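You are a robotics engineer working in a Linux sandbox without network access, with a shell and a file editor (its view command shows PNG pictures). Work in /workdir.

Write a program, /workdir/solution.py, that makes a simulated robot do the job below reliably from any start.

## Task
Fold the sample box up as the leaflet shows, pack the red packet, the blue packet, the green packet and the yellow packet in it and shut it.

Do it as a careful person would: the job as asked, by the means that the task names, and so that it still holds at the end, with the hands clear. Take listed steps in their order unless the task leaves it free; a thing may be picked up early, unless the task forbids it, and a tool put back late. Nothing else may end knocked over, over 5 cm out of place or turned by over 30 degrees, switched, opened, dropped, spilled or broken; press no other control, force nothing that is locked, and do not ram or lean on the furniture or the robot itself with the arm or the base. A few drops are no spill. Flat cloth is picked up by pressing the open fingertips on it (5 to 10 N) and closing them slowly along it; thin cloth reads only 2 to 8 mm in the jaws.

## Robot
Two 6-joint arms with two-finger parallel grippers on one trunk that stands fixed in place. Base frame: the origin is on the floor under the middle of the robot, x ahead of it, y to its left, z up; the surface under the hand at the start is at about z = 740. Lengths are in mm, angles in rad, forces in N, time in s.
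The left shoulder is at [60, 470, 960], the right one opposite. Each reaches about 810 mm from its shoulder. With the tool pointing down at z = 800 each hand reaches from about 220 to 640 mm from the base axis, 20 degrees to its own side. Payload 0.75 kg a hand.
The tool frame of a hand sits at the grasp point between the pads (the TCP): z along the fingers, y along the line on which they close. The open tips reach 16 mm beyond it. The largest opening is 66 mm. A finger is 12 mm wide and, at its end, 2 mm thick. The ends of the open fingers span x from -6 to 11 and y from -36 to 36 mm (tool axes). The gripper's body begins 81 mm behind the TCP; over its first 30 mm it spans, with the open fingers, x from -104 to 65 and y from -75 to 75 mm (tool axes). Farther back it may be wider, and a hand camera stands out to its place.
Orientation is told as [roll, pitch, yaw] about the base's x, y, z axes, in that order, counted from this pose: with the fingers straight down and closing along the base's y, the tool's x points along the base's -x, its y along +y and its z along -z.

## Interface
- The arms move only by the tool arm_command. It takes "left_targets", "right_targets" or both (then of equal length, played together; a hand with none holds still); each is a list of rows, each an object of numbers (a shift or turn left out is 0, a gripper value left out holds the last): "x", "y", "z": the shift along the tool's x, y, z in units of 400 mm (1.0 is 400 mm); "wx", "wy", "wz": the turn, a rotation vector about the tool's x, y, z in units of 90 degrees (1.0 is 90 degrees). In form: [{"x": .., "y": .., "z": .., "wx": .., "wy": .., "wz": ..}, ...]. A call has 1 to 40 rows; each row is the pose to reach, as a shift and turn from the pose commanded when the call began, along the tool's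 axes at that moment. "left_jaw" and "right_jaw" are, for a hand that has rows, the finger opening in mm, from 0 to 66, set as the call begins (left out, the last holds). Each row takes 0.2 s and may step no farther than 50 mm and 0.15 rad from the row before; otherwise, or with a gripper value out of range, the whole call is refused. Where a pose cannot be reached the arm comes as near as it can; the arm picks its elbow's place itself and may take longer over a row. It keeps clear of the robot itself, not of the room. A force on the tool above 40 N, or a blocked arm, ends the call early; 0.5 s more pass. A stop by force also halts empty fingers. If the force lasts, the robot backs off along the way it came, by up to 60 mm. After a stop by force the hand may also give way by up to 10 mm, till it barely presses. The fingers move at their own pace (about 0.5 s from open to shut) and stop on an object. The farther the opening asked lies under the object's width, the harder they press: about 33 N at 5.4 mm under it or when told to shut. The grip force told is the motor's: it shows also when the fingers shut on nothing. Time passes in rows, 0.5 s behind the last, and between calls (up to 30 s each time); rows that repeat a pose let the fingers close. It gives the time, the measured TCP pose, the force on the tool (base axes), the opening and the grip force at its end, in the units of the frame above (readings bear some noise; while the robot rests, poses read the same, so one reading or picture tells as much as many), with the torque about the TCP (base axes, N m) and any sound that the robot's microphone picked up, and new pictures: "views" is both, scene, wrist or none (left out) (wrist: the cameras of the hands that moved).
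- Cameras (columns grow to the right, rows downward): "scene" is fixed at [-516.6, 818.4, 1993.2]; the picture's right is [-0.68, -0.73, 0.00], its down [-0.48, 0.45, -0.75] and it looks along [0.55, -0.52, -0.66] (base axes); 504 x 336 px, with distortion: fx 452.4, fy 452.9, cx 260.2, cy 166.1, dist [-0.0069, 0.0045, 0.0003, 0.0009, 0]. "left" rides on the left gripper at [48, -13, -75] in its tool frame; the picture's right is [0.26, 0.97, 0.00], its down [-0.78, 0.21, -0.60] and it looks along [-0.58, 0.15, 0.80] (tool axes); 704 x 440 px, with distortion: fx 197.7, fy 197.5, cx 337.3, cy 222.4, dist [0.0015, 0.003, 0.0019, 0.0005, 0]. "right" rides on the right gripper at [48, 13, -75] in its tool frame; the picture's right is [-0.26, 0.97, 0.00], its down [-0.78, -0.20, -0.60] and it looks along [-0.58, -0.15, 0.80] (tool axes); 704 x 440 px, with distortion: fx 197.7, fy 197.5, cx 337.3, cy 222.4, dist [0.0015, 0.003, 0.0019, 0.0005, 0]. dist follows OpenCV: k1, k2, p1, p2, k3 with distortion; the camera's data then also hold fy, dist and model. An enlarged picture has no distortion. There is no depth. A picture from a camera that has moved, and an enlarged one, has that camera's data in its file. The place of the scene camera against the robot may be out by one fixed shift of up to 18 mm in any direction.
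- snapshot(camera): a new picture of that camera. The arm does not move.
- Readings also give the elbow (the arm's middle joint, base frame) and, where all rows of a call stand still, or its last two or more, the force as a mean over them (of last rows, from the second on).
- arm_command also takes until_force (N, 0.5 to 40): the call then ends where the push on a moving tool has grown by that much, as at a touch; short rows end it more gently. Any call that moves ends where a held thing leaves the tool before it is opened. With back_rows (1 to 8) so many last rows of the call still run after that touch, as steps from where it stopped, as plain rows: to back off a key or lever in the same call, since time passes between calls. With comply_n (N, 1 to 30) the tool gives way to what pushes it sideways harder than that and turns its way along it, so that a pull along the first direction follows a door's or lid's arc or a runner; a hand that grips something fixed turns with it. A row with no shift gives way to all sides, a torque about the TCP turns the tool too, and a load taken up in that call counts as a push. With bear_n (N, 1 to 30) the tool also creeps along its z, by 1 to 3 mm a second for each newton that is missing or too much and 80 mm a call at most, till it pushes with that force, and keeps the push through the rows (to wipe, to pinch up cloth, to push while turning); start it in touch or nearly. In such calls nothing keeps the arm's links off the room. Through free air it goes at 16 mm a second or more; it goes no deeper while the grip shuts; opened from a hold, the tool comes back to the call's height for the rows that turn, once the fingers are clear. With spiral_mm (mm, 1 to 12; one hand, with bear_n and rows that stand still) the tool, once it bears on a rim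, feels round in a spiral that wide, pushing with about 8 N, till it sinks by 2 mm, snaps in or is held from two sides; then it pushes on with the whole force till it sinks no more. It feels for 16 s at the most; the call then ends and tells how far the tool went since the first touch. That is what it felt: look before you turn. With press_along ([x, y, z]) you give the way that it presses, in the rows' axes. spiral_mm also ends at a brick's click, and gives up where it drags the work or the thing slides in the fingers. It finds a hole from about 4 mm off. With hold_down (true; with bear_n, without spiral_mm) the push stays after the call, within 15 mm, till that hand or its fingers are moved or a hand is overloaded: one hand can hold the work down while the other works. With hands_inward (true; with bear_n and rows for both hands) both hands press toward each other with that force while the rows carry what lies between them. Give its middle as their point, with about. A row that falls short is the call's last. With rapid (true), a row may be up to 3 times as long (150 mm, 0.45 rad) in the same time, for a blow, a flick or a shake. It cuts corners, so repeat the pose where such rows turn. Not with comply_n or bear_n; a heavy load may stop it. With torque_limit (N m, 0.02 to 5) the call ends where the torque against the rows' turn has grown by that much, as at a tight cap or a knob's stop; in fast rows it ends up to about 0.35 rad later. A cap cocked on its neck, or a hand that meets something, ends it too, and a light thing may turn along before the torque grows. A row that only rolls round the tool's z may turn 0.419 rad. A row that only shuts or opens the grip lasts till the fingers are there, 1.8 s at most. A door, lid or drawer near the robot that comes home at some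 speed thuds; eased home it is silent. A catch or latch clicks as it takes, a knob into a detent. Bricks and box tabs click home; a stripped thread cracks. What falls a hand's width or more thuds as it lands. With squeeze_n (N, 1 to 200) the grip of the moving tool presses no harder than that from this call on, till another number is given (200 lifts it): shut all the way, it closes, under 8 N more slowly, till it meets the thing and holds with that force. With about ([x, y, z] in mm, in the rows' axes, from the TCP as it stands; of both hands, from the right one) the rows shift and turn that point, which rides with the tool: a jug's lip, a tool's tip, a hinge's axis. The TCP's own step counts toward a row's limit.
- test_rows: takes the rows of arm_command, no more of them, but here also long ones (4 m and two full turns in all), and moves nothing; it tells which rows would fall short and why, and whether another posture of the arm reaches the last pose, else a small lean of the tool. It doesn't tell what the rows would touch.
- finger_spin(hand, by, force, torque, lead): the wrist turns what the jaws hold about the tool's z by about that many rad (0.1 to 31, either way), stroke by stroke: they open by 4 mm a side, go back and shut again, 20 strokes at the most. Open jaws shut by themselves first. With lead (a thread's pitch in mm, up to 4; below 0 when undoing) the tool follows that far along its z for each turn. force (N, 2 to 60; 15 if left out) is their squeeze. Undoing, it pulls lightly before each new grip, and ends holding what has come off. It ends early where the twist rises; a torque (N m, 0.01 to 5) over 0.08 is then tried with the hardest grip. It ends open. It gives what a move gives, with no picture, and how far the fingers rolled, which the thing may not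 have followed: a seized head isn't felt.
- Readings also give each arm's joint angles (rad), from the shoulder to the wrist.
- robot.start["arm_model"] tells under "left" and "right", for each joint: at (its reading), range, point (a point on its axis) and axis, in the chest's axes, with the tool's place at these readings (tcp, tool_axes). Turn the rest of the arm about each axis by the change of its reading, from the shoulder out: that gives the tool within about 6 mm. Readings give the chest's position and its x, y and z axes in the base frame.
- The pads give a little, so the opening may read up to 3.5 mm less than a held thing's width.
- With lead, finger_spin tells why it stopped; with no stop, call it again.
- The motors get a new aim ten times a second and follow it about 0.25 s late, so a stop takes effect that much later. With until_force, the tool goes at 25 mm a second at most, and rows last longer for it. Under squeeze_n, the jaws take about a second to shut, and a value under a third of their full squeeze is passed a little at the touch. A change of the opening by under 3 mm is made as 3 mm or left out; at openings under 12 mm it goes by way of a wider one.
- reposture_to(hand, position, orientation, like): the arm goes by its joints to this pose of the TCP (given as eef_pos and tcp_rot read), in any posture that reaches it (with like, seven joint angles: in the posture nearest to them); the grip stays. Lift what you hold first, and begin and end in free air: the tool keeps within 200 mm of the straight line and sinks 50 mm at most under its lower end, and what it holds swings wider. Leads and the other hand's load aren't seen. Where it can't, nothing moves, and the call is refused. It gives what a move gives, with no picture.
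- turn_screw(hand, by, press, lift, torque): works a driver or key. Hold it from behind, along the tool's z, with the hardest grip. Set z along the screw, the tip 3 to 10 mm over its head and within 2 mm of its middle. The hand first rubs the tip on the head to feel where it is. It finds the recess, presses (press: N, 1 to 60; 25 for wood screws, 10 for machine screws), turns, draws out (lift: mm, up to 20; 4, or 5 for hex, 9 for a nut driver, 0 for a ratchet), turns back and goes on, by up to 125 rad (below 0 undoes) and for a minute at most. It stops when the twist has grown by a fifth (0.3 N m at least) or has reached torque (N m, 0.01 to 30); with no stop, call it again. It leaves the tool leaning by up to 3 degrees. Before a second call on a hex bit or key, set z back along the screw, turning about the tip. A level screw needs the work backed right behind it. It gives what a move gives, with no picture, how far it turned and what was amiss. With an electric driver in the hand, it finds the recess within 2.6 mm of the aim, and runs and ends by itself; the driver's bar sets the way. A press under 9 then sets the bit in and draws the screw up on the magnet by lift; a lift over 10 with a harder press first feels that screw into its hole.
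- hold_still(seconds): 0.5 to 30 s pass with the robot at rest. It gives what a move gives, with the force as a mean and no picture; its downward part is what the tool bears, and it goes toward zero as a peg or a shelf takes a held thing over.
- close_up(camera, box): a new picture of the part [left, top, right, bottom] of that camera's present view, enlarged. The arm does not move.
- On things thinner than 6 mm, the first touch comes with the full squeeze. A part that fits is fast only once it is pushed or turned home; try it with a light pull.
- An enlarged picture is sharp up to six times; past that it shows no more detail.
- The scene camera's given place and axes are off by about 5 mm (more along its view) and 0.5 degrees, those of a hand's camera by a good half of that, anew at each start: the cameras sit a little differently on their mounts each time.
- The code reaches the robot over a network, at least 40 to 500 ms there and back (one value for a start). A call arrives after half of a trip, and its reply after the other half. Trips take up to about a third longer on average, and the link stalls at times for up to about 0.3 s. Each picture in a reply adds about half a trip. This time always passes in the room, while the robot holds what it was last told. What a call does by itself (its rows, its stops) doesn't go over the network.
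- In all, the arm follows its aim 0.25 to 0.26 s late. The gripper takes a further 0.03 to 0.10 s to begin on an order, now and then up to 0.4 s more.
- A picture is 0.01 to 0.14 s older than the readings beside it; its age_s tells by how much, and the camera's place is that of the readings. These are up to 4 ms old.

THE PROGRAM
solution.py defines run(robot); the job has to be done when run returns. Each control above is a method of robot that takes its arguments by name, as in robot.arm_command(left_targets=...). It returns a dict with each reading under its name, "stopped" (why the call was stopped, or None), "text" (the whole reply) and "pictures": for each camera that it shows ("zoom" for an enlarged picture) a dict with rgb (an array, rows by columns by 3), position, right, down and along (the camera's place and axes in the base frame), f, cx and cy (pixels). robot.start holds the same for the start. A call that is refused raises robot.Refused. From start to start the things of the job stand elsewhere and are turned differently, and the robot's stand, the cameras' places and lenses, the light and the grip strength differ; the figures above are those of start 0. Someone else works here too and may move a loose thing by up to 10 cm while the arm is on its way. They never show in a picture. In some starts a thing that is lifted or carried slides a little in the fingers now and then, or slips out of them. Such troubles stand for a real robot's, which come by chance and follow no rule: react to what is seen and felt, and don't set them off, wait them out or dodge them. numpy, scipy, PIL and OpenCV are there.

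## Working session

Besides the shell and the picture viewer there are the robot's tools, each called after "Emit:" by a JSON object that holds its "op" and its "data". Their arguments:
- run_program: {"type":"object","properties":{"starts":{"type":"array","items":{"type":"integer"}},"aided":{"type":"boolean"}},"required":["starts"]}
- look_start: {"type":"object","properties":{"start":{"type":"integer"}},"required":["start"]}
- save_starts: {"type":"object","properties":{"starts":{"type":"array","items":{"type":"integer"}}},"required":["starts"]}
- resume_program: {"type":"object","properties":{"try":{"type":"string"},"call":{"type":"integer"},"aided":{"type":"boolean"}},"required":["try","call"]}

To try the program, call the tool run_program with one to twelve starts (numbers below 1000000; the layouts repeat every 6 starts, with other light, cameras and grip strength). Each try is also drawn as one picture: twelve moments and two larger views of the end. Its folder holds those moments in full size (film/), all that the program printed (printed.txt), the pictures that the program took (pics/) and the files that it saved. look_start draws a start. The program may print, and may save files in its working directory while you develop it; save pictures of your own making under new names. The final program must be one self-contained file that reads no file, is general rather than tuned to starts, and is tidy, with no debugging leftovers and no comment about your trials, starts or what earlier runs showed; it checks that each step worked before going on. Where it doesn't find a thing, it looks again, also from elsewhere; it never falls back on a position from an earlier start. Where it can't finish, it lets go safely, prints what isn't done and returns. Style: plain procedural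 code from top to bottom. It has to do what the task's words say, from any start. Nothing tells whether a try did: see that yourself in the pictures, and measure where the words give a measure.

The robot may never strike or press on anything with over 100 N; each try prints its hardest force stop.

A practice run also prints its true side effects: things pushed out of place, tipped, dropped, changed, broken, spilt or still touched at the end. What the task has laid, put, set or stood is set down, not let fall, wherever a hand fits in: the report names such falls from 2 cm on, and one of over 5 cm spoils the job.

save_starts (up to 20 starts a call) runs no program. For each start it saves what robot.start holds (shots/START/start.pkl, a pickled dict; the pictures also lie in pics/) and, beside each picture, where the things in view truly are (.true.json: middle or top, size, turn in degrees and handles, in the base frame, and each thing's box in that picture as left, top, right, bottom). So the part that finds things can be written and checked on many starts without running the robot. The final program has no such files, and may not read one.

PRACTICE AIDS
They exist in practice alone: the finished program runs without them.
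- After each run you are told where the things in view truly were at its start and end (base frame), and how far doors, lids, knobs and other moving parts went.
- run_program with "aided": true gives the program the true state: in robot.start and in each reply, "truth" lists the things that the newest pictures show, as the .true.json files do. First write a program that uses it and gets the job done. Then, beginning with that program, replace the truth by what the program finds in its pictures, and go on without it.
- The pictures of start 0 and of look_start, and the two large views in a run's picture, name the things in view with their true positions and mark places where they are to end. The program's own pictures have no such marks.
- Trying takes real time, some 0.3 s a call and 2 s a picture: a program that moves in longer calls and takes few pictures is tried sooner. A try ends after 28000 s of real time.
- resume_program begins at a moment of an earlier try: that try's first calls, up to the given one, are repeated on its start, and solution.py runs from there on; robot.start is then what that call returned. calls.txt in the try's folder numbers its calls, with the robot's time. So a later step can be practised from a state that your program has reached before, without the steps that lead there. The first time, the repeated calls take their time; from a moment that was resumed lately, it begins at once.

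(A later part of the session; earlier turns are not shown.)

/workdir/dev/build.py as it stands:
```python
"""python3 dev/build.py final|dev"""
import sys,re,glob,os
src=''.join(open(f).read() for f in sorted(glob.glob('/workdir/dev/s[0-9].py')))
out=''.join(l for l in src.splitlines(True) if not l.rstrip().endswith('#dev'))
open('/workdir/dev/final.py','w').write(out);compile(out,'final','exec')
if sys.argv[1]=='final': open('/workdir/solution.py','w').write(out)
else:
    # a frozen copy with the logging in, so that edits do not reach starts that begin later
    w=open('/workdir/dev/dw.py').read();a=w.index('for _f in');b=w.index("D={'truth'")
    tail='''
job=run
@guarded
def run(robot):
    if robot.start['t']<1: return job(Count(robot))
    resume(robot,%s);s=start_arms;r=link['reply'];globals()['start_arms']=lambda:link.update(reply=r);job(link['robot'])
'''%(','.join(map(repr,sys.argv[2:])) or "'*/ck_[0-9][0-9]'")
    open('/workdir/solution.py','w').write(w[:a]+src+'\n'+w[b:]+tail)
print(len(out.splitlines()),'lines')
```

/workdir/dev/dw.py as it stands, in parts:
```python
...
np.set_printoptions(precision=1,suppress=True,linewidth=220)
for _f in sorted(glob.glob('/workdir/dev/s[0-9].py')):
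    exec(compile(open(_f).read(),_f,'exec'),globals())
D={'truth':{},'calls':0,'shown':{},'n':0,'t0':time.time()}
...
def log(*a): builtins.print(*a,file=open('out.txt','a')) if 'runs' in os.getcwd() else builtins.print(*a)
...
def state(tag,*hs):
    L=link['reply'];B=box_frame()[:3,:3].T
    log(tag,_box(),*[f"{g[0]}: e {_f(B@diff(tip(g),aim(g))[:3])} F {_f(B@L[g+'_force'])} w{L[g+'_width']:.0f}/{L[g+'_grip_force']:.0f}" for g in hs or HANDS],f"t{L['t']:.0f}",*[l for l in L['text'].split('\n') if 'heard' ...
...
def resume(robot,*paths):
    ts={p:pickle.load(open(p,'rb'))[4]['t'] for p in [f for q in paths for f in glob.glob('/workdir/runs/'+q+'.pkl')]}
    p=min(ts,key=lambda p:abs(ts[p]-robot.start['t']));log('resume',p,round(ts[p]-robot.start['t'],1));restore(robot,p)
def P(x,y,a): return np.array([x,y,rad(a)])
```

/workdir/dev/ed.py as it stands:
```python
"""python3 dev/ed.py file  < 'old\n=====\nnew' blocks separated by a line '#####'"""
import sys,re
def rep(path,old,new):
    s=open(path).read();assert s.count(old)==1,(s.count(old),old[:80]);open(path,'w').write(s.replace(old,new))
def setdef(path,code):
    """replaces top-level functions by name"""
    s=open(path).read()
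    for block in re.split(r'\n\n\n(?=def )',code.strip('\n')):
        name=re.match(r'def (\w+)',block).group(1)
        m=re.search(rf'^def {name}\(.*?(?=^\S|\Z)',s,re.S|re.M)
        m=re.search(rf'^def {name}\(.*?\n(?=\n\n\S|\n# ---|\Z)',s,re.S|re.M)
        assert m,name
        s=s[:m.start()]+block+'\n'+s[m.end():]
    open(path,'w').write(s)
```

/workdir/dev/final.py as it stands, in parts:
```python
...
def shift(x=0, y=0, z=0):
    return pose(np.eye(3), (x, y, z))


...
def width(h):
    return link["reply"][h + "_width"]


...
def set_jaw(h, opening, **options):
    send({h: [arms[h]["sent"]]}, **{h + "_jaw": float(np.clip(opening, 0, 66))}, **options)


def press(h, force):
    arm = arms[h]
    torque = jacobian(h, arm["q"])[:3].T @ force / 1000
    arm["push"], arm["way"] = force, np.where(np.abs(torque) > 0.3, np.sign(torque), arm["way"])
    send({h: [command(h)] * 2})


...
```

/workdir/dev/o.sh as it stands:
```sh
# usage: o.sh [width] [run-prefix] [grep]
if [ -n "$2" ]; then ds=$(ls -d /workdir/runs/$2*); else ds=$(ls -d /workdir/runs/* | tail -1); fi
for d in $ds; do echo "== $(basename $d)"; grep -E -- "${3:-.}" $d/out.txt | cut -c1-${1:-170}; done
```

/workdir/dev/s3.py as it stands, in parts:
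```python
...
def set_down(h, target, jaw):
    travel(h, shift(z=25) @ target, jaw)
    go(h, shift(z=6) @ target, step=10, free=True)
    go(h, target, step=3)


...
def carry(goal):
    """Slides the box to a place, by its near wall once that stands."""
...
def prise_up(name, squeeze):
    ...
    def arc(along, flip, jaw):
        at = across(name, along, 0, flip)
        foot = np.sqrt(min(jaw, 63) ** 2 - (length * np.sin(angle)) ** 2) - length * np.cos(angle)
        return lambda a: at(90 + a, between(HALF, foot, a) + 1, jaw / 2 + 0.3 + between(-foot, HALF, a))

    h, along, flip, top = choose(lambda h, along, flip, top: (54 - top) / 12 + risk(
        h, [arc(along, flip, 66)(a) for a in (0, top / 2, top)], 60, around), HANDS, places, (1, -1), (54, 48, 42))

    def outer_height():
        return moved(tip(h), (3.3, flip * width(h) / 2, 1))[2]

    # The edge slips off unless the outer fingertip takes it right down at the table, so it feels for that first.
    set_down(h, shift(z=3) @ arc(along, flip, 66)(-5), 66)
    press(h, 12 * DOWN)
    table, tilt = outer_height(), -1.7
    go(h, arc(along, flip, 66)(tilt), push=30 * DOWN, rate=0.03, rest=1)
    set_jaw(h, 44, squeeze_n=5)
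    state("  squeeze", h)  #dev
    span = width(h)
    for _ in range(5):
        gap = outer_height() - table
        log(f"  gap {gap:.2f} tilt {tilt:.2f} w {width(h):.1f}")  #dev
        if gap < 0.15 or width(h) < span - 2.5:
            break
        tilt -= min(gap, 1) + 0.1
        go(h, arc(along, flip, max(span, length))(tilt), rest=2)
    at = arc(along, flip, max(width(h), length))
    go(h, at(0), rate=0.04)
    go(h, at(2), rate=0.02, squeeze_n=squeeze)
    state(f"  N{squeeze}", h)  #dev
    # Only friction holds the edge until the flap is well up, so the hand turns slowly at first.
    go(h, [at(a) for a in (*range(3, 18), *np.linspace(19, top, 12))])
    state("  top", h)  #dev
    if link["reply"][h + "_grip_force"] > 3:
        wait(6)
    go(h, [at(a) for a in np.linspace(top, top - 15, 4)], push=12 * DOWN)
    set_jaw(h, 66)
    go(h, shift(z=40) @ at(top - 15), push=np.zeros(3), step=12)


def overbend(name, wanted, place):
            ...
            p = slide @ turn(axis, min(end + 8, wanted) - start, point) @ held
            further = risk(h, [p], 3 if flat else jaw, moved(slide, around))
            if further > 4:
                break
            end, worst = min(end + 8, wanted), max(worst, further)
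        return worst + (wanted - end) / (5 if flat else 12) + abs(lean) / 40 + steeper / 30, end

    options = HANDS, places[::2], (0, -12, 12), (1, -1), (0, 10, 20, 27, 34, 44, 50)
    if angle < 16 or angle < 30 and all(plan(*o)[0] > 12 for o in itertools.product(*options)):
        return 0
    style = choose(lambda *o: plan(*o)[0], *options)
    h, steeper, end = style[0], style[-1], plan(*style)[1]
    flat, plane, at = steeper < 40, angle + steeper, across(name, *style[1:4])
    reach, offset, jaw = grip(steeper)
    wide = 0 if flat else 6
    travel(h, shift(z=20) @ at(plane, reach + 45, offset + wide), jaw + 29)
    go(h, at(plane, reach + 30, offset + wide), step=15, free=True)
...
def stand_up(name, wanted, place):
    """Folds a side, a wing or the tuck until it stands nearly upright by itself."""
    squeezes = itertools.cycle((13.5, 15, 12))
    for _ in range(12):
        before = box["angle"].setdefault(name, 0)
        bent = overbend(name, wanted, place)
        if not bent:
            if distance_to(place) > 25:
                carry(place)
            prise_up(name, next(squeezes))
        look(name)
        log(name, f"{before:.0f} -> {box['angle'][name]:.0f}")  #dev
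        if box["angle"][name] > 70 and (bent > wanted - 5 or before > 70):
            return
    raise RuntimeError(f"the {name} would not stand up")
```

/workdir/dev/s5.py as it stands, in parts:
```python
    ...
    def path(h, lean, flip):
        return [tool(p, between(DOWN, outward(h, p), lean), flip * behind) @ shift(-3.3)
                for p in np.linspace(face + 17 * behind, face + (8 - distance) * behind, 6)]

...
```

Emit:
{"op": "resume_program", "data": {"try": "090_start49", "call": 533, "aided": true}}

```text
start 49: the program ran to its end; ended at 1471 s after 48 calls; force stops 0; side effects: none; picture: runs/098_start49/film.png
truly, at the start (base frame, mm): sample box middle [414.0, 0.0, 741.0], turned 2.0 degrees; red packet middle [400.0, -215.0, 753.0], turned 3.0 degrees; sample box inside top [413.0, 2.0, 743.0], turned 2.0 degrees; blue packet middle [336.0, -303.0, 753.0], turned 5.0 degrees; green packet middle [517.0, -230.0, 753.0], turned -2.0 degrees; yellow packet middle [477.0, -335.0, 753.0], turned 14.0 degrees; sample box left side middle [287.0, -4.0, 741.0], turned to 0.0 degrees (shut 90.0, open 0.0); sample box left back ear middle [283.0, 102.0, 741.0], turned to 0.0 degrees (shut 90.0, open 0.0); sample box inner wall middle [419.0, -162.0, 741.0], turned to -0.0 degrees (shut 90.0, open 0.0); sample box left front ear middle [291.0, -111.0, 741.0], turned to -0.0 degrees (shut 90.0, open 0.0); sample box wall top middle [418.0, -135.0, 741.0], turned to -0.0 degrees (shut 90.0, open 0.0); sample box back wall middle [410.0, 107.0, 741.0], turned to -0.0 degrees (shut 90.0, open 0.0); sample box front wall middle [417.0, -106.0, 741.0], turned to -0.0 degrees (shut 90.0, open 0.0); sample box left lid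 wing middle [290.0, 208.0, 741.0], turned to 0.0 degrees (shut 90.0, open 0.0); sample box lid middle [406.0, 209.0, 741.0], turned to 0.0 degrees (shut 90.0, open 0.0); sample box right side middle [540.0, 5.0, 741.0], turned to 0.0 degrees (shut 90.0, open 0.0)
truly, at the end (base frame, mm): sample box middle [471.0, -9.0, 741.0], turned 16.0 degrees; red packet middle [400.0, -215.0, 753.0], turned 3.0 degrees; sample box inside top [470.0, -8.0, 743.0], turned 16.0 degrees; blue packet middle [336.0, -303.0, 753.0], turned 5.0 degrees; green packet middle [517.0, -230.0, 753.0], turned -2.0 degrees; yellow packet middle [477.0, -335.0, 753.0], turned 14.0 degrees; sample box lid flap middle [389.0, 283.0, 749.0], turned to 20.5 degrees (shut 90.0, open 0.0); sample box left lid wing middle [319.0, 168.0, 761.0], turned to 85.5 degrees (shut 90.0, open 0.0); sample box lid middle [414.0, 191.0, 741.0], turned to -0.0 degrees (shut 90.0, open 0.0); sample box right lid wing middle [508.0, 221.0, 761.0], turned to 85.9 degrees (shut 90.0, open 0.0); sample box back wall middle [442.0, 93.0, 741.0], turned to -0.0 degrees (shut 90.0, open 0.0); sample box left back ear middle [378.0, 50.0, 766.0], turned to 82.4 degrees (shut 90.0, open 0.0); sample box right back ear middle [520.0, 91.0, 767.0], turned to 79.6 degrees (shut 90.0, open 0.0); sample box wall top middle [492.0, -85.0, 792.0], turned to 89.5 degrees (shut 90.0, open 0.0); sample box left side middle [373.0, -37.0, 767.0], turned to 90.4 degrees (shut 90.0, open 0.0); sample box front wall middle [493.0, -88.0, 767.0], turned to 89.4 degrees (shut 90.0, open 0.0)
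truly, parts that move: sample box left side turns from 90 (shut) to 0 (open) degrees: 0 at the start, 0 to 90.4 on the way, 90.4 at the end; sample box left back ear turns from 90 (shut) to 0 (open) degrees: 0 at the start, 0 to 82.7 on the way, 82.4 at the end; sample box inner wall turns from 90 (shut) to 0 (open) degrees: -0 at the start, -0 to 89.7 on the way, 89.7 at the end; sample box left front ear turns from 90 (shut) to 0 (open) degrees: -0 at the start, -0 to -0 on the way, -0 at the end; sample box wall top turns from 90 (shut) to 0 (open) degrees: -0 at the start, -0 to 89.5 on the way, 89.5 at the end; sample box back wall turns from 90 (shut) to 0 (open) degrees: -0 at the start, -0 to -0 on the way, -0 at the end; sample box front wall turns from 90 (shut) to 0 (open) degrees: -0 at the start, -0 to 89.4 on the way, 89.4 at the end; sample box left lid wing turns from 90 (shut) to 0 (open) degrees: 0 at the start, 0 to 85.6 on the way, 85.5 at the end
```

```bash
cd /workdir && sh dev/o.sh 400 098
```

```text
== 098_start49
resume /workdir/runs/090_start49/ck_10.pkl -0.2
look err 0.3,0.0,0.2 nbe-3 top-8 inner+8 | 0.0 |  box 465,-2,15 c535 t1388 r2 cpu1
 N10.5 gap-0.2 | 2: 6.8 w60.7/8 foot20.2 F3,23 | 14: 0.1 w45.8/0 foot20.2 F-2,17
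 N10.5 gap-0.0 | 2: 6.5 w60.1/8 foot19.1 F1,24 | 14: 1.8 w43.3/1 foot18.7 F-3,16
 N13 gap0.0 | 2: 6.9 w60.5/11 foot19.7 F1,21 | 14: 24.2 w59.0/10 foot19.6 F2,23 | 18: 29.9 w58.2/11 foot19.4 F3,24 | 22: 34.5 w54.5/12 foot16.3 F3,24 | 26: 35.8 w46.5/8 foot7.7 F7,24 | 30: 39.8 w46.1/7 foot7.5 F7,24 | 34: 44.4 w45.6/6 foot7.5 F7,24 | 38: 20.5 w41.0/0 foot-0.7 F7,19 | 42: 20.5 w41.1/0 foot-0.5 F8,21
rest 20.5
```

```bash
cd /workdir && cat > /tmp/e.py <<'EOF'
import sys;sys.path.insert(0,'/workdir/dev')
from ed import *
p='/workdir/dev/s3.py'
s=open(p).read()
a=s.index("    # The edge slips off unless the outer fingertip");b=s.index('    state("  top", h)  #dev')
s=s[:a]+'''    # The edge slips off unless the outer fingertip takes it right down at the table, so it feels for that first.
    set_down(h, shift(z=3) @ arc(along, flip, 66)(-5), 66)
    press(h, 12 * DOWN)
    table, tilt = outer_height(), -1.7
    go(h, arc(along, flip, 66)(tilt), push=32 * DOWN, rate=0.03, rest=1)
    set_jaw(h, 44, squeeze_n=5)
    state("  squeeze", h)  #dev
    span = width(h)
    for _ in range(4):
        gap = outer_height() - table
        log(f"  gap {gap:.2f} tilt {tilt:.2f} w {width(h):.1f}")  #dev
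        if gap < 0.3 or width(h) < span - 2.5:
            break
        tilt -= min(gap, 1)
        go(h, arc(along, flip, max(span, length))(tilt), rest=2)
    at = arc(along, flip, max(width(h), length))
    go(h, at(0), rate=0.04)
    # Friction alone holds the edge until the crease yields: that takes a firm squeeze and slow steps.
    for a in (2, 5, 8, 11, 14):
        go(h, at(a), rate=0.01, squeeze_n=squeeze)
        if a in (2, 8, 14): state(f"  N{squeeze} a{a}", h)  #dev
    go(h, [at(a) for a in np.arange(16, top + 1, 2)], squeeze_n=10)
'''+s[b:]
open(p,'w').write(s)
rep(p,"itertools.cycle((13.5, 15, 12))","itertools.cycle((15, 13, 17))")
EOF
python3 /tmp/e.py && cat > solution.py <<'EOF'
import sys;sys.path.insert(0,'/workdir/dev')
from dw import *
@guarded
def run(robot):
    resume(robot,'090_start4[89]/ck_[0-9][0-9]');w=P(472,0,15)
    for i,(n,a) in enumerate((('far wing',147),('near wing',147),('tuck',143))):
        if i+8>=D['step']: carry(w);stand_up(n,a,w)
EOF
```

```text
(no output)
```

Emit:
{"op": "resume_program", "data": {"try": "090_start49", "call": 533, "aided": true}}

```text
start 49: the program ran to its end; ended at 1553 s after 67 calls; force stops 0; side effects: none; picture: runs/099_start49/film.png
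truly, at the start (base frame, mm): sample box middle [414.0, 0.0, 741.0], turned 2.0 degrees; red packet middle [400.0, -215.0, 753.0], turned 3.0 degrees; sample box inside top [413.0, 2.0, 743.0], turned 2.0 degrees; blue packet middle [336.0, -303.0, 753.0], turned 5.0 degrees; green packet middle [517.0, -230.0, 753.0], turned -2.0 degrees; yellow packet middle [477.0, -335.0, 753.0], turned 14.0 degrees; sample box left side middle [287.0, -4.0, 741.0], turned to 0.0 degrees (shut 90.0, open 0.0); sample box left back ear middle [283.0, 102.0, 741.0], turned to 0.0 degrees (shut 90.0, open 0.0); sample box inner wall middle [419.0, -162.0, 741.0], turned to -0.0 degrees (shut 90.0, open 0.0); sample box left front ear middle [291.0, -111.0, 741.0], turned to -0.0 degrees (shut 90.0, open 0.0); sample box wall top middle [418.0, -135.0, 741.0], turned to -0.0 degrees (shut 90.0, open 0.0); sample box back wall middle [410.0, 107.0, 741.0], turned to -0.0 degrees (shut 90.0, open 0.0); sample box front wall middle [417.0, -106.0, 741.0], turned to -0.0 degrees (shut 90.0, open 0.0); sample box left lid wing middle [290.0, 208.0, 741.0], turned to 0.0 degrees (shut 90.0, open 0.0); sample box lid middle [406.0, 209.0, 741.0], turned to 0.0 degrees (shut 90.0, open 0.0); sample box right side middle [540.0, 5.0, 741.0], turned to 0.0 degrees (shut 90.0, open 0.0)
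truly, at the end (base frame, mm): sample box middle [469.0, 2.0, 741.0], turned 15.0 degrees; red packet middle [400.0, -215.0, 753.0], turned 3.0 degrees; sample box inside top [469.0, 3.0, 743.0], turned 15.0 degrees; blue packet middle [336.0, -303.0, 753.0], turned 5.0 degrees; green packet middle [517.0, -230.0, 753.0], turned -2.0 degrees; yellow packet middle [477.0, -335.0, 753.0], turned 14.0 degrees; sample box lid flap middle [394.0, 278.0, 762.0], turned to 84.6 degrees (shut 90.0, open 0.0); sample box wall top middle [490.0, -74.0, 792.0], turned to 89.5 degrees (shut 90.0, open 0.0); sample box front wall middle [491.0, -77.0, 767.0], turned to 89.4 degrees (shut 90.0, open 0.0); sample box inner wall middle [489.0, -70.0, 767.0], turned to 89.7 degrees (shut 90.0, open 0.0); sample box left lid wing middle [318.0, 180.0, 761.0], turned to 85.5 degrees (shut 90.0, open 0.0); sample box right lid wing middle [508.0, 232.0, 761.0], turned to 85.9 degrees (shut 90.0, open 0.0); sample box lid middle [414.0, 203.0, 741.0], turned to -0.0 degrees (shut 90.0, open 0.0); sample box left side middle [371.0, -25.0, 767.0], turned to 90.4 degrees (shut 90.0, open 0.0); sample box back wall middle [441.0, 105.0, 741.0], turned to -0.0 degrees (shut 90.0, open 0.0); sample box right back ear middle [519.0, 102.0, 767.0], turned to 79.1 degrees (shut 90.0, open 0.0)
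truly, parts that move: sample box left side turns from 90 (shut) to 0 (open) degrees: 0 at the start, 0 to 90.4 on the way, 90.4 at the end; sample box left back ear turns from 90 (shut) to 0 (open) degrees: 0 at the start, 0 to 82.7 on the way, 82.1 at the end; sample box inner wall turns from 90 (shut) to 0 (open) degrees: -0 at the start, -0 to 89.7 on the way, 89.7 at the end; sample box left front ear turns from 90 (shut) to 0 (open) degrees: -0 at the start, -0 to -0 on the way, -0 at the end; sample box wall top turns from 90 (shut) to 0 (open) degrees: -0 at the start, -0 to 89.5 on the way, 89.5 at the end; sample box back wall turns from 90 (shut) to 0 (open) degrees: -0 at the start, -0 to -0 on the way, -0 at the end; sample box front wall turns from 90 (shut) to 0 (open) degrees: -0 at the start, -0 to 89.4 on the way, 89.4 at the end; sample box left lid wing turns from 90 (shut) to 0 (open) degrees: 0 at the start, 0 to 85.6 on the way, 85.5 at the end
```

```bash
cd /workdir && sh dev/o.sh 110 099 'gap|N1|  top|->|Err' | head -24
```

```text
== 099_start49
  gap 1.32 tilt -1.70 w 59.8
  gap 0.39 tilt -2.70 w 59.9
  gap -0.11 tilt -3.09 w 59.4
  N15 a2 tuck=7 box 465,-2,15 l: e -3,-0,-3 F -3,1,22 w59/14 t1411
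  N15 a8 tuck=15 box 465,-2,15 l: e -3,-0,-3 F -3,2,24 w58/13 t1414
  N15 a14 tuck=24 box 465,-2,15 l: e -3,-1,-3 F -3,2,23 w57/13 t1418
  top tuck=54 box 465,-2,15 l: e -3,4,-6 F -3,8,23 w44/6 t1422
tuck 0 -> 18
tuck 18 -> 22
tuck 22 -> 70
tuck 70 -> 89
```

```bash
cd /workdir && sh dev/o.sh 130 099 'look err|choose ov|around|grip|held' | head -8; awk '/STEP 10/{f=1} /STEP 11/{f=0} f' runs/090_start53/out.txt | grep -E 'look err|choose|  top|held|grip' | cut -c1-120 | head -16
```

```text
== 099_start49
look err -0.3,0.4,-0.4 nbe-2 front-2 top-8 inner+8 | 0.0 | tuck=20 box 473,-16,16 c555 t1440 r47 cpu1
  choose overbend ('left', -60, -12, 1, 44) 6.4
  around  box 473,-16,16 l: e 0,-0,-0 F -3,3,2 w25/0 t1451
  grip tuck=22 box 475,-17,16 l: e 2,-2,1 F -1,2,4 w9/11 t1453
STOP stopped in row 12 (left hand): the held thing left the tool; the commanded pose is now the measured one []
  held 98 tuck=24 box 482,-24,17 l: e 0,-2,3 F -3,5,3 w0/10 t1464
look err 0.0,-0.4,0.0 nbe-2 front-2 top-8 inner+8 tuck-2 | 0.0 |  box 482,-24,17 c571 t1476 r69 cpu2
  choose prise_up ('left', -60, 1, 42) 2.4
  top tuck=17 box 472,0,15 l: e -1,-3,-7 F 1,-1,18 w44/0 t1098
look err -0.2,-0.9,0.4 nbe-2 fbe+3 top-8 inner+8 | 0.0 |  box 474,-2,15 c403 t1111 r940 cpu13
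  choose overbend ('left', 60, 0, 1, 44) 6.3
  grip tuck=18 box 474,-3,15 l: e 2,-0,-1 F -2,3,3 w8/17 t1125
STOP stopped in row 11 (left hand): the held thing left the tool; the commanded pose is now the measured one []
  held 97  box 478,-13,16 l: e 1,-2,4 F -3,5,1 w0/23 t1137
look err -0.3,-0.4,-0.0 nbe-2 fbe+3 top-8 inner+8 | 0.0 |  box 478,-13,16 c419 t1150 r962 cpu13
  choose overbend ('left', 60, 0, 1, 44) 6.3
  grip tuck=20 box 479,-15,16 l: e 2,-2,1 F -0,0,4 w7/17 t1164
STOP stopped in row 11 (left hand): the held thing left the tool; the commanded pose is now the measured one []
  held 96 tuck=17 box 483,-24,17 l: e 1,-3,4 F -5,5,1 w0/23 t1175
look err 0.3,0.4,-0.4 nbe-2 fbe+3 top-8 inner+8 | 0.0 |  box 483,-24,17 c435 t1189 r984 cpu13
  choose overbend ('left', 60, 0, 1, 44) 6.2
  grip tuck=19 box 484,-26,16 l: e 1,-2,1 F -1,1,1 w7/11 t1202
STOP stopped in row 9 (left hand): the held thing left the tool; the commanded pose is now the measured one []
```

```bash
cd /workdir && cat > /tmp/e.py <<'EOF'
import sys;sys.path.insert(0,'/workdir/dev')
from ed import *
p='/workdir/dev/s3.py'
rep(p,"if angle < 16 or angle < 30 and","if angle < 23 or angle < 32 and")
rep(p,"np.arange(16, top + 1, 2)], squeeze_n=10)","np.arange(16, top + 1, 2)], squeeze_n=9)")
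EOF
python3 /tmp/e.py && python3 dev/build.py dev '10*/ck_[0-9][0-9]'
```

```text
1739 lines
```

Emit:
{"op": "run_program", "data": {"starts": [54,55,56,57,58,59], "aided": true}}

```text
start 54: the program ran to its end; ended at 1604 s after 654 calls; force stops 0; side effects: none; picture: runs/100_start54/film.png
truly, at the start (base frame, mm): sample box middle [478.0, 32.0, 741.0], turned -2.0 degrees; red packet middle [391.0, -224.0, 753.0], turned 9.0 degrees; sample box inside top [478.0, 34.0, 743.0], turned -2.0 degrees; blue packet middle [383.0, -301.0, 753.0], turned -2.0 degrees; green packet middle [496.0, -220.0, 753.0], turned 4.0 degrees; yellow packet middle [574.0, -291.0, 753.0], turned -6.0 degrees; sample box left side middle [351.0, 37.0, 741.0], turned to 0.0 degrees (shut 90.0, open 0.0); sample box left front ear middle [347.0, -70.0, 741.0], turned to -0.0 degrees (shut 90.0, open 0.0); sample box left back ear middle [356.0, 144.0, 741.0], turned to 0.0 degrees (shut 90.0, open 0.0); sample box front wall middle [474.0, -74.0, 741.0], turned to -0.0 degrees (shut 90.0, open 0.0); sample box back wall middle [482.0, 139.0, 741.0], turned to -0.0 degrees (shut 90.0, open 0.0); sample box wall top middle [472.0, -103.0, 741.0], turned to -0.0 degrees (shut 90.0, open 0.0); sample box inner wall middle [471.0, -131.0, 741.0], turned to -0.0 degrees (shut 90.0, open 0.0); sample box left lid wing middle [370.0, 248.0, 741.0], turned to 0.0 degrees (shut 90.0, open 0.0); sample box lid middle [486.0, 240.0, 741.0], turned to 0.0 degrees (shut 90.0, open 0.0); sample box right side middle [604.0, 27.0, 741.0], turned to 0.0 degrees (shut 90.0, open 0.0)
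truly, at the end (base frame, mm): sample box wall top middle [435.0, -105.0, 791.0], turned to 90.8 degrees (shut 90.0, open 0.0); sample box lid flap middle [433.0, -97.0, 775.0], turned to 88.2 degrees (shut 90.0, open 0.0); sample box front wall middle [436.0, -108.0, 767.0], turned to 89.4 degrees (shut 90.0, open 0.0); sample box lid middle [415.0, -22.0, 793.0], turned to 91.2 degrees (shut 90.0, open 0.0); sample box left lid wing middle [321.0, -49.0, 774.0], turned to 87.8 degrees (shut 90.0, open 0.0); sample box left side middle [318.0, -53.0, 767.0], turned to 89.5 degrees (shut 90.0, open 0.0); sample box right side middle [516.0, -5.0, 767.0], turned to 89.5 degrees (shut 90.0, open 0.0); sample box back wall middle [397.0, 51.0, 767.0], turned to 87.3 degrees (shut 90.0, open 0.0)
truly, parts that move: sample box left side turns from 90 (shut) to 0 (open) degrees: 0 at the start, 0 to 137 on the way, 89.5 at the end; sample box left front ear turns from 90 (shut) to 0 (open) degrees: -0 at the start, -3.5 to 143 on the way, 89.6 at the end; sample box left back ear turns from 90 (shut) to 0 (open) degrees: 0 at the start, -3.6 to 141.9 on the way, 89.4 at the end; sample box front wall turns from 90 (shut) to 0 (open) degrees: -0 at the start, -4.3 to 90.6 on the way, 89.4 at the end; sample box back wall turns from 90 (shut) to 0 (open) degrees: -0 at the start, -1.6 to 90.6 on the way, 87.3 at the end; sample box wall top turns from 90 (shut) to 0 (open) degrees: -0 at the start, -0.7 to 98.2 on the way, 90.8 at the end; sample box inner wall turns from 90 (shut) to 0 (open) degrees: -0 at the start, -0.2 to 107.3 on the way, 88.4 at the end; sample box left lid wing turns from 90 (shut) to 0 (open) degrees: 0 at the start, 0 to 146.1 on the way, 87.8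 at the end
shut: the lid met an obstacle
The box is folded, packed and shut.

start 55: the program ran to its end; ended at 1506 s after 556 calls; force stops 0; side effects: none; picture: runs/100_start55/film.png
truly, at the start (base frame, mm): sample box middle [414.0, 0.0, 741.0], turned 2.0 degrees; red packet middle [400.0, -215.0, 753.0], turned 3.0 degrees; sample box inside top [413.0, 2.0, 743.0], turned 2.0 degrees; blue packet middle [336.0, -303.0, 753.0], turned 5.0 degrees; green packet middle [517.0, -230.0, 753.0], turned -2.0 degrees; yellow packet middle [477.0, -335.0, 753.0], turned 14.0 degrees; sample box left side middle [287.0, -4.0, 741.0], turned to 0.0 degrees (shut 90.0, open 0.0); sample box back wall middle [410.0, 107.0, 741.0], turned to -0.0 degrees (shut 90.0, open 0.0); sample box left back ear middle [283.0, 102.0, 741.0], turned to 0.0 degrees (shut 90.0, open 0.0); sample box front wall middle [417.0, -106.0, 741.0], turned to -0.0 degrees (shut 90.0, open 0.0); sample box left front ear middle [291.0, -111.0, 741.0], turned to -0.0 degrees (shut 90.0, open 0.0); sample box wall top middle [418.0, -135.0, 741.0], turned to -0.0 degrees (shut 90.0, open 0.0); sample box inner wall middle [419.0, -162.0, 741.0], turned to -0.0 degrees (shut 90.0, open 0.0); sample box right side middle [540.0, 5.0, 741.0], turned to 0.0 degrees (shut 90.0, open 0.0); sample box right back ear middle [536.0, 111.0, 741.0], turned to 0.0 degrees (shut 90.0, open 0.0); sample box lid middle [406.0, 209.0, 741.0], turned to 0.0 degrees (shut 90.0, open 0.0)
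truly, at the end (base frame, mm): sample box wall top middle [426.0, -98.0, 792.0], turned to 88.5 degrees (shut 90.0, open 0.0); sample box lid flap middle [424.0, -90.0, 775.0], turned to 88.2 degrees (shut 90.0, open 0.0); sample box front wall middle [427.0, -102.0, 767.0], turned to 89.4 degrees (shut 90.0, open 0.0); sample box lid middle [404.0, -15.0, 793.0], turned to 91.2 degrees (shut 90.0, open 0.0); sample box right lid wing middle [499.0, 6.0, 774.0], turned to 87.8 degrees (shut 90.0, open 0.0); sample box left side middle [307.0, -48.0, 767.0], turned to 89.5 degrees (shut 90.0, open 0.0); sample box right side middle [504.0, 3.0, 767.0], turned to 89.5 degrees (shut 90.0, open 0.0); sample box back wall middle [385.0, 58.0, 767.0], turned to 87.3 degrees (shut 90.0, open 0.0); leaflet middle [750.0, 19.0, 873.0], turned -100.0 degrees
truly, parts that move: sample box left side turns from 90 (shut) to 0 (open) degrees: 0 at the start, 0 to 136.7 on the way, 89.5 at the end; sample box back wall turns from 90 (shut) to 0 (open) degrees: -0 at the start, -1.7 to 90.5 on the way, 87.3 at the end; sample box left back ear turns from 90 (shut) to 0 (open) degrees: 0 at the start, -3.2 to 142.2 on the way, 89.4 at the end; sample box front wall turns from 90 (shut) to 0 (open) degrees: -0 at the start, -3 to 90.6 on the way, 89.4 at the end; sample box left front ear turns from 90 (shut) to 0 (open) degrees: -0 at the start, -3.1 to 145.1 on the way, 89.6 at the end; sample box wall top turns from 90 (shut) to 0 (open) degrees: -0 at the start, -0.1 to 98.1 on the way, 88.5 at the end; sample box inner wall turns from 90 (shut) to 0 (open) degrees: -0 at the start, -0 to 109.4 on the way, 90.7 at the end; sample box right side turns from 90 (shut) to 0 (open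) degrees: 0 at the start, 0 to 137.3 on the way, 89.5 at the end
The box is folded, packed and shut.

start 56: the program ran to its end; ended at 1376 s after 542 calls; force stops 0; side effects: none; picture: runs/100_start56/film.png
truly, at the start (base frame, mm): sample box middle [459.0, 32.0, 741.0], turned 0.0 degrees; red packet middle [394.0, -262.0, 753.0], turned 4.0 degrees; sample box inside top [459.0, 34.0, 743.0], turned 0.0 degrees; blue packet middle [415.0, -341.0, 753.0], turned -5.0 degrees; green packet middle [582.0, -241.0, 753.0], turned 7.0 degrees; yellow packet middle [524.0, -324.0, 753.0], turned 4.0 degrees; sample box left side middle [333.0, 32.0, 741.0], turned to 0.0 degrees (shut 90.0, open 0.0); sample box left front ear middle [333.0, -76.0, 741.0], turned to -0.0 degrees (shut 90.0, open 0.0); sample box left back ear middle [333.0, 138.0, 741.0], turned to 0.0 degrees (shut 90.0, open 0.0); sample box front wall middle [460.0, -75.0, 741.0], turned to -0.0 degrees (shut 90.0, open 0.0); sample box wall top middle [460.0, -103.0, 741.0], turned to -0.0 degrees (shut 90.0, open 0.0); sample box back wall middle [459.0, 139.0, 741.0], turned to -0.0 degrees (shut 90.0, open 0.0); sample box inner wall middle [460.0, -131.0, 741.0], turned to -0.0 degrees (shut 90.0, open 0.0); sample box left lid wing middle [342.0, 243.0, 741.0], turned to 0.0 degrees (shut 90.0, open 0.0); sample box right side middle [586.0, 32.0, 741.0], turned to 0.0 degrees (shut 90.0, open 0.0); sample box right front ear middle [586.0, -75.0, 741.0], turned to -0.0 degrees (shut 90.0, open 0.0)
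truly, at the end (base frame, mm): sample box wall top middle [424.0, -97.0, 792.0], turned to 89.3 degrees (shut 90.0, open 0.0); sample box lid flap middle [422.0, -89.0, 774.0], turned to 88.0 degrees (shut 90.0, open 0.0); sample box front wall middle [425.0, -100.0, 767.0], turned to 89.4 degrees (shut 90.0, open 0.0); sample box lid middle [402.0, -14.0, 793.0], turned to 91.5 degrees (shut 90.0, open 0.0); sample box left lid wing middle [308.0, -43.0, 774.0], turned to 87.8 degrees (shut 90.0, open 0.0); sample box right lid wing middle [497.0, 8.0, 774.0], turned to 87.8 degrees (shut 90.0, open 0.0); sample box left side middle [305.0, -48.0, 767.0], turned to 89.5 degrees (shut 90.0, open 0.0); sample box right side middle [502.0, 6.0, 767.0], turned to 89.5 degrees (shut 90.0, open 0.0); sample box back wall middle [382.0, 59.0, 767.0], turned to 87.4 degrees (shut 90.0, open 0.0); leaflet middle [798.0, -71.0, 873.0], turned -98.0 degrees
truly, parts that move: sample box left side turns from 90 (shut) to 0 (open) degrees: 0 at the start, 0 to 136.2 on the way, 89.5 at the end; sample box left front ear turns from 90 (shut) to 0 (open) degrees: -0 at the start, -2.4 to 142.1 on the way, 89.6 at the end; sample box left back ear turns from 90 (shut) to 0 (open) degrees: 0 at the start, -2.5 to 142.3 on the way, 89.4 at the end; sample box front wall turns from 90 (shut) to 0 (open) degrees: -0 at the start, -4.7 to 90.6 on the way, 89.4 at the end; sample box wall top turns from 90 (shut) to 0 (open) degrees: -0 at the start, -0.6 to 98.4 on the way, 89.3 at the end; sample box back wall turns from 90 (shut) to 0 (open) degrees: -0 at the start, -1.7 to 90.5 on the way, 87.4 at the end; sample box inner wall turns from 90 (shut) to 0 (open) degrees: -0 at the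 start, -0.2 to 107.2 on the way, 89.9 at the end; sample box left lid wing turns from 90 (shut) to 0 (open) degrees: 0 at the start, 0 to 145 on the way, 87.8 at the end
The box is folded, packed and shut.

start 57: the program ran to its end; ended at 1778 s after 703 calls; force stops 0; side effects: none; picture: runs/100_start57/film.png
truly, at the start (base frame, mm): sample box middle [424.0, -20.0, 741.0], turned -6.0 degrees; red packet middle [396.0, -264.0, 753.0], turned -5.0 degrees; sample box inside top [424.0, -19.0, 743.0], turned -6.0 degrees; blue packet middle [323.0, -343.0, 753.0], turned 10.0 degrees; green packet middle [527.0, -253.0, 753.0], turned 28.0 degrees; yellow packet middle [515.0, -344.0, 753.0], turned 9.0 degrees; sample box left side middle [298.0, -8.0, 741.0], turned to 0.0 degrees (shut 90.0, open 0.0); sample box left front ear middle [288.0, -115.0, 741.0], turned to -0.0 degrees (shut 90.0, open 0.0); sample box left back ear middle [309.0, 98.0, 741.0], turned to 0.0 degrees (shut 90.0, open 0.0); sample box front wall middle [414.0, -126.0, 741.0], turned to -0.0 degrees (shut 90.0, open 0.0); sample box wall top middle [411.0, -155.0, 741.0], turned to -0.0 degrees (shut 90.0, open 0.0); sample box back wall middle [435.0, 86.0, 741.0], turned to -0.0 degrees (shut 90.0, open 0.0); sample box inner wall middle [408.0, -182.0, 741.0], turned to -0.0 degrees (shut 90.0, open 0.0); sample box left lid wing middle [329.0, 202.0, 741.0], turned to 0.0 degrees (shut 90.0, open 0.0); sample box lid middle [445.0, 187.0, 741.0], turned to 0.0 degrees (shut 90.0, open 0.0); sample box right side middle [550.0, -33.0, 741.0], turned to 0.0 degrees (shut 90.0, open 0.0)
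truly, at the end (base frame, mm): sample box middle [415.0, -25.0, 741.0], turned 16.0 degrees; red packet middle [448.0, 17.0, 756.0], turned 15.0 degrees; sample box inside top [414.0, -23.0, 743.0], turned 16.0 degrees; blue packet middle [364.0, -4.0, 756.0], turned 15.0 degrees; green packet middle [466.0, -38.0, 756.0], turned 16.0 degrees; yellow packet middle [378.0, -61.0, 756.0], turned 16.0 degrees; sample box lid flap middle [401.0, 25.0, 924.0], turned to 84.8 degrees (shut 90.0, open 0.0); sample box wall top middle [436.0, -100.0, 792.0], turned to 90.5 degrees (shut 90.0, open 0.0); sample box front wall middle [437.0, -103.0, 767.0], turned to 89.4 degrees (shut 90.0, open 0.0); sample box lid middle [390.0, 65.0, 854.0], turned to 55.2 degrees (shut 90.0, open 0.0); sample box left lid wing middle [278.0, 32.0, 857.0], turned to 1.9 degrees (shut 90.0, open 0.0); sample box right lid wing middle [490.0, 73.0, 852.0], turned to 86.2 degrees (shut 90.0, open 0.0); sample box left side middle [317.0, -52.0, 767.0], turned to 89.2 degrees (shut 90.0, open 0.0); sample box right side middle [513.0, 3.0, 767.0], turned to 89.2 degrees (shut 90.0, open 0.0); sample box back wall middle [389.0, 69.0, 761.0], turned to 50.5 degrees (shut 90.0, open 0.0); sample box left back ear middle [322.0, 32.0, 767.0], turned to 86.5 degrees (shut 90.0, open 0.0)
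truly, parts that move: sample box left side turns from 90 (shut) to 0 (open) degrees: 0 at the start, 0 to 137.1 on the way, 89.2 at the end; sample box left front ear turns from 90 (shut) to 0 (open) degrees: -0 at the start, -3.6 to 145.5 on the way, 89.6 at the end; sample box left back ear turns from 90 (shut) to 0 (open) degrees: 0 at the start, -3.7 to 142.6 on the way, 86.5 at the end; sample box front wall turns from 90 (shut) to 0 (open) degrees: -0 at the start, -4.6 to 90.7 on the way, 89.4 at the end; sample box wall top turns from 90 (shut) to 0 (open) degrees: -0 at the start, -0.4 to 98.4 on the way, 90.5 at the end; sample box back wall turns from 90 (shut) to 0 (open) degrees: -0 at the start, -2.1 to 90.7 on the way, 50.5 at the end; sample box inner wall turns from 90 (shut) to 0 (open) degrees: -0 at the start, -0 to 107.1 on the way, 88.7 at the end; sample box left lid wing turns from 90 (shut) to 0 (open) degrees: 0 at the start, -19.8 to 110.7 on the way, 1.9 at the end
shut: the lid did not stay shut
shut: the lid did not stay shut
shut: the lid did not stay shut
shut: the lid did not stay shut
Not done: shut the box

start 58: the program ran to its end; ended at 1756 s after 736 calls; force stops 1, the hardest at 40 N; side effects: none; picture: runs/100_start58/film.png
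truly, at the start (base frame, mm): sample box middle [369.0, 242.0, 741.0], turned 43.0 degrees; red packet middle [400.0, -16.0, 753.0], turned 22.0 degrees; sample box inside top [368.0, 243.0, 743.0], turned 43.0 degrees; blue packet middle [493.0, -61.0, 753.0], turned 70.0 degrees; green packet middle [516.0, 71.0, 753.0], turned 43.0 degrees; yellow packet middle [564.0, 16.0, 753.0], turned 44.0 degrees; sample box right side middle [462.0, 328.0, 741.0], turned to 0.0 degrees (shut 90.0, open 0.0); leaflet middle [546.0, 482.0, 873.0], turned -43.0 degrees; sample box right back ear middle [390.0, 406.0, 741.0], turned to 0.0 degrees (shut 90.0, open 0.0); sample box back wall middle [297.0, 320.0, 741.0], turned to -0.0 degrees (shut 90.0, open 0.0); sample box right front ear middle [535.0, 249.0, 741.0], turned to -0.0 degrees (shut 90.0, open 0.0); sample box front wall middle [442.0, 164.0, 741.0], turned to -0.0 degrees (shut 90.0, open 0.0); sample box wall top middle [461.0, 143.0, 741.0], turned to -0.0 degrees (shut 90.0, open 0.0); sample box right lid wing middle [311.0, 476.0, 741.0], turned to 0.0 degrees (shut 90.0, open 0.0); sample box inner wall middle [480.0, 123.0, 741.0], turned to -0.0 degrees (shut 90.0, open 0.0); sample box lid middle [228.0, 395.0, 741.0], turned to 0.0 degrees (shut 90.0, open 0.0)
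truly, at the end (base frame, mm): sample box wall top middle [424.0, -90.0, 792.0], turned to 86.5 degrees (shut 90.0, open 0.0); sample box front wall middle [425.0, -93.0, 767.0], turned to 89.4 degrees (shut 90.0, open 0.0); sample box lid flap middle [422.0, -82.0, 770.0], turned to 88.0 degrees (shut 90.0, open 0.0); sample box inner wall middle [423.0, -86.0, 767.0], turned to 92.6 degrees (shut 90.0, open 0.0); sample box lid middle [401.0, -8.0, 791.0], turned to 91.9 degrees (shut 90.0, open 0.0); sample box left lid wing middle [308.0, -38.0, 772.0], turned to 87.9 degrees (shut 90.0, open 0.0); sample box left side middle [305.0, -42.0, 767.0], turned to 89.5 degrees (shut 90.0, open 0.0); sample box right side middle [501.0, 13.0, 767.0], turned to 89.5 degrees (shut 90.0, open 0.0); leaflet middle [546.0, 482.0, 873.0], turned -43.0 degrees; sample box back wall middle [381.0, 65.0, 767.0], turned to 88.6 degrees (shut 90.0, open 0.0)
truly, parts that move: sample box right side turns from 90 (shut) to 0 (open) degrees: 0 at the start, 0 to 138.5 on the way, 89.5 at the end; sample box right back ear turns from 90 (shut) to 0 (open) degrees: 0 at the start, -6 to 136.9 on the way, 89.5 at the end; sample box back wall turns from 90 (shut) to 0 (open) degrees: -0 at the start, -1.9 to 90.5 on the way, 88.6 at the end; sample box right front ear turns from 90 (shut) to 0 (open) degrees: -0 at the start, -5.9 to 137.3 on the way, 89.6 at the end; sample box front wall turns from 90 (shut) to 0 (open) degrees: -0 at the start, -5 to 90.6 on the way, 89.4 at the end; sample box wall top turns from 90 (shut) to 0 (open) degrees: -0 at the start, -0.5 to 98.3 on the way, 86.5 at the end; sample box right lid wing turns from 90 (shut) to 0 (open) degrees: 0 at the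 start, 0 to 140.9 on the way, 87.9 at the end; sample box inner wall turns from 90 (shut) to 0 (open) degrees: -0 at the start, -0 to 108.9 on the way, 92.6 at the end
lay_blank: stopped in row 9 (left hand): the force on the tool passed its limit at 40 N (the readings are from after the stop); the commanded pose is now the measured one
The box is folded, packed and shut.

start 59: the program ran to its end; ended at 1375 s after 536 calls; force stops 0; side effects: none; picture: runs/100_start59/film.png
truly, at the start (base frame, mm): sample box middle [434.0, 31.0, 741.0], turned 5.0 degrees; red packet middle [390.0, -234.0, 753.0], turned 2.0 degrees; sample box inside top [434.0, 33.0, 743.0], turned 5.0 degrees; blue packet middle [394.0, -327.0, 753.0], turned -23.0 degrees; green packet middle [519.0, -279.0, 753.0], turned 6.0 degrees; yellow packet middle [525.0, -378.0, 753.0], turned 19.0 degrees; sample box left side middle [308.0, 20.0, 741.0], turned to 0.0 degrees (shut 90.0, open 0.0); sample box left front ear middle [317.0, -87.0, 741.0], turned to -0.0 degrees (shut 90.0, open 0.0); sample box left back ear middle [298.0, 126.0, 741.0], turned to 0.0 degrees (shut 90.0, open 0.0); sample box front wall middle [443.0, -75.0, 741.0], turned to -0.0 degrees (shut 90.0, open 0.0); sample box back wall middle [424.0, 137.0, 741.0], turned to -0.0 degrees (shut 90.0, open 0.0); sample box wall top middle [446.0, -104.0, 741.0], turned to -0.0 degrees (shut 90.0, open 0.0); sample box inner wall middle [448.0, -131.0, 741.0], turned to -0.0 degrees (shut 90.0, open 0.0); sample box right side middle [560.0, 42.0, 741.0], turned to 0.0 degrees (shut 90.0, open 0.0); sample box left lid wing middle [299.0, 232.0, 741.0], turned to 0.0 degrees (shut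 90.0, open 0.0); sample box right front ear middle [569.0, -65.0, 741.0], turned to -0.0 degrees (shut 90.0, open 0.0)
truly, at the end (base frame, mm): sample box wall top middle [431.0, -101.0, 792.0], turned to 86.6 degrees (shut 90.0, open 0.0); sample box lid flap middle [429.0, -93.0, 775.0], turned to 88.2 degrees (shut 90.0, open 0.0); sample box front wall middle [432.0, -104.0, 767.0], turned to 89.4 degrees (shut 90.0, open 0.0); sample box lid middle [409.0, -18.0, 793.0], turned to 91.2 degrees (shut 90.0, open 0.0); sample box left lid wing middle [316.0, -47.0, 774.0], turned to 87.9 degrees (shut 90.0, open 0.0); sample box left side middle [313.0, -51.0, 767.0], turned to 89.6 degrees (shut 90.0, open 0.0); sample box right side middle [510.0, 1.0, 767.0], turned to 89.6 degrees (shut 90.0, open 0.0); sample box back wall middle [390.0, 55.0, 767.0], turned to 87.3 degrees (shut 90.0, open 0.0); leaflet middle [747.0, 8.0, 873.0], turned -90.0 degrees
truly, parts that move: sample box left side turns from 90 (shut) to 0 (open) degrees: 0 at the start, 0 to 137 on the way, 89.6 at the end; sample box left front ear turns from 90 (shut) to 0 (open) degrees: -0 at the start, -3.5 to 142.7 on the way, 89.6 at the end; sample box left back ear turns from 90 (shut) to 0 (open) degrees: 0 at the start, -3.7 to 143.5 on the way, 89.4 at the end; sample box front wall turns from 90 (shut) to 0 (open) degrees: -0 at the start, -4 to 90.5 on the way, 89.4 at the end; sample box back wall turns from 90 (shut) to 0 (open) degrees: -0 at the start, -1.4 to 90.5 on the way, 87.3 at the end; sample box wall top turns from 90 (shut) to 0 (open) degrees: -0 at the start, -0.4 to 98.3 on the way, 86.6 at the end; sample box inner wall turns from 90 (shut) to 0 (open) degrees: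 -0 at the start, -0 to 105.9 on the way, 92.6 at the end; sample box right side turns from 90 (shut) to 0 (open) degrees: 0 at the start, 0 to 137.2 on the way, 89.6 at the end
The box is folded, packed and shut.
```

```bash
cd /workdir && cat > dev/fl.sh <<'EOF'
# flap results of each try, and mishaps
for d in /workdir/runs/$1*; do printf "%s" $(basename $d); grep -h -E "^(near|far) (side|wing) [0-9-]+ ->|^tuck [0-9-]+ ->" $d/out.txt | awk '{k=$1" "$2; if($1=="tuck"){k="tuck";b=$4}else{b=$5}; if(k!=p){printf " | %s:",k;p=k}; printf " %s",b} END{print ""}'; grep -E "MISHAP|DONE|STOP.*force|Error" $d/out.txt | cut -c1-140; done
EOF
sh dev/fl.sh 100
```

```text
100_start54 | far side: 24 69 82 | near side: 30 66 80 | far wing: 40 88 | near wing: -0 6 46 87 | tuck: 27 64 88
MISHAP shut the lid met an obstacle c613
DONE
100_start55 | far side: 24 71 82 | near side: 31 68 81 | far wing: 44 89 | near wing: 36 87 | tuck: 31 63 85
DONE
100_start56 | far side: 30 70 81 | near side: 30 67 80 | far wing: 44 87 | near wing: 42 86 | tuck: 30 70 87
DONE
100_start57 | far side: 29 71 82 | near side: 30 69 81 | far wing: 44 88 | near wing: 10 36 71 | tuck: 40 88
MISHAP shut the lid did not stay shut c585
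MISHAP shut the lid did not stay shut c625
MISHAP shut the lid did not stay shut c670
MISHAP shut the lid did not stay shut c703
NOT DONE shut the box
100_start58 | far side: 11 37 82 | near side: 31 66 81 | far wing: 8 35 85 | near wing: 2 28 70 87 | tuck: 1 28 61 90
STOP stopped in row 9 (left hand): the force on the tool passed its limit at 40 N (the readings are from after the stop); the commanded pose
MISHAP lay_blank stopped in row 9 (left hand): the force on the tool passed its limit at 40 N (the readings are from after the stop); the co
DONE
100_start59 | far side: 28 71 82 | near side: 30 65 81 | far wing: 43 89 | near wing: 41 89 | tuck: 30 60 85
DONE
```

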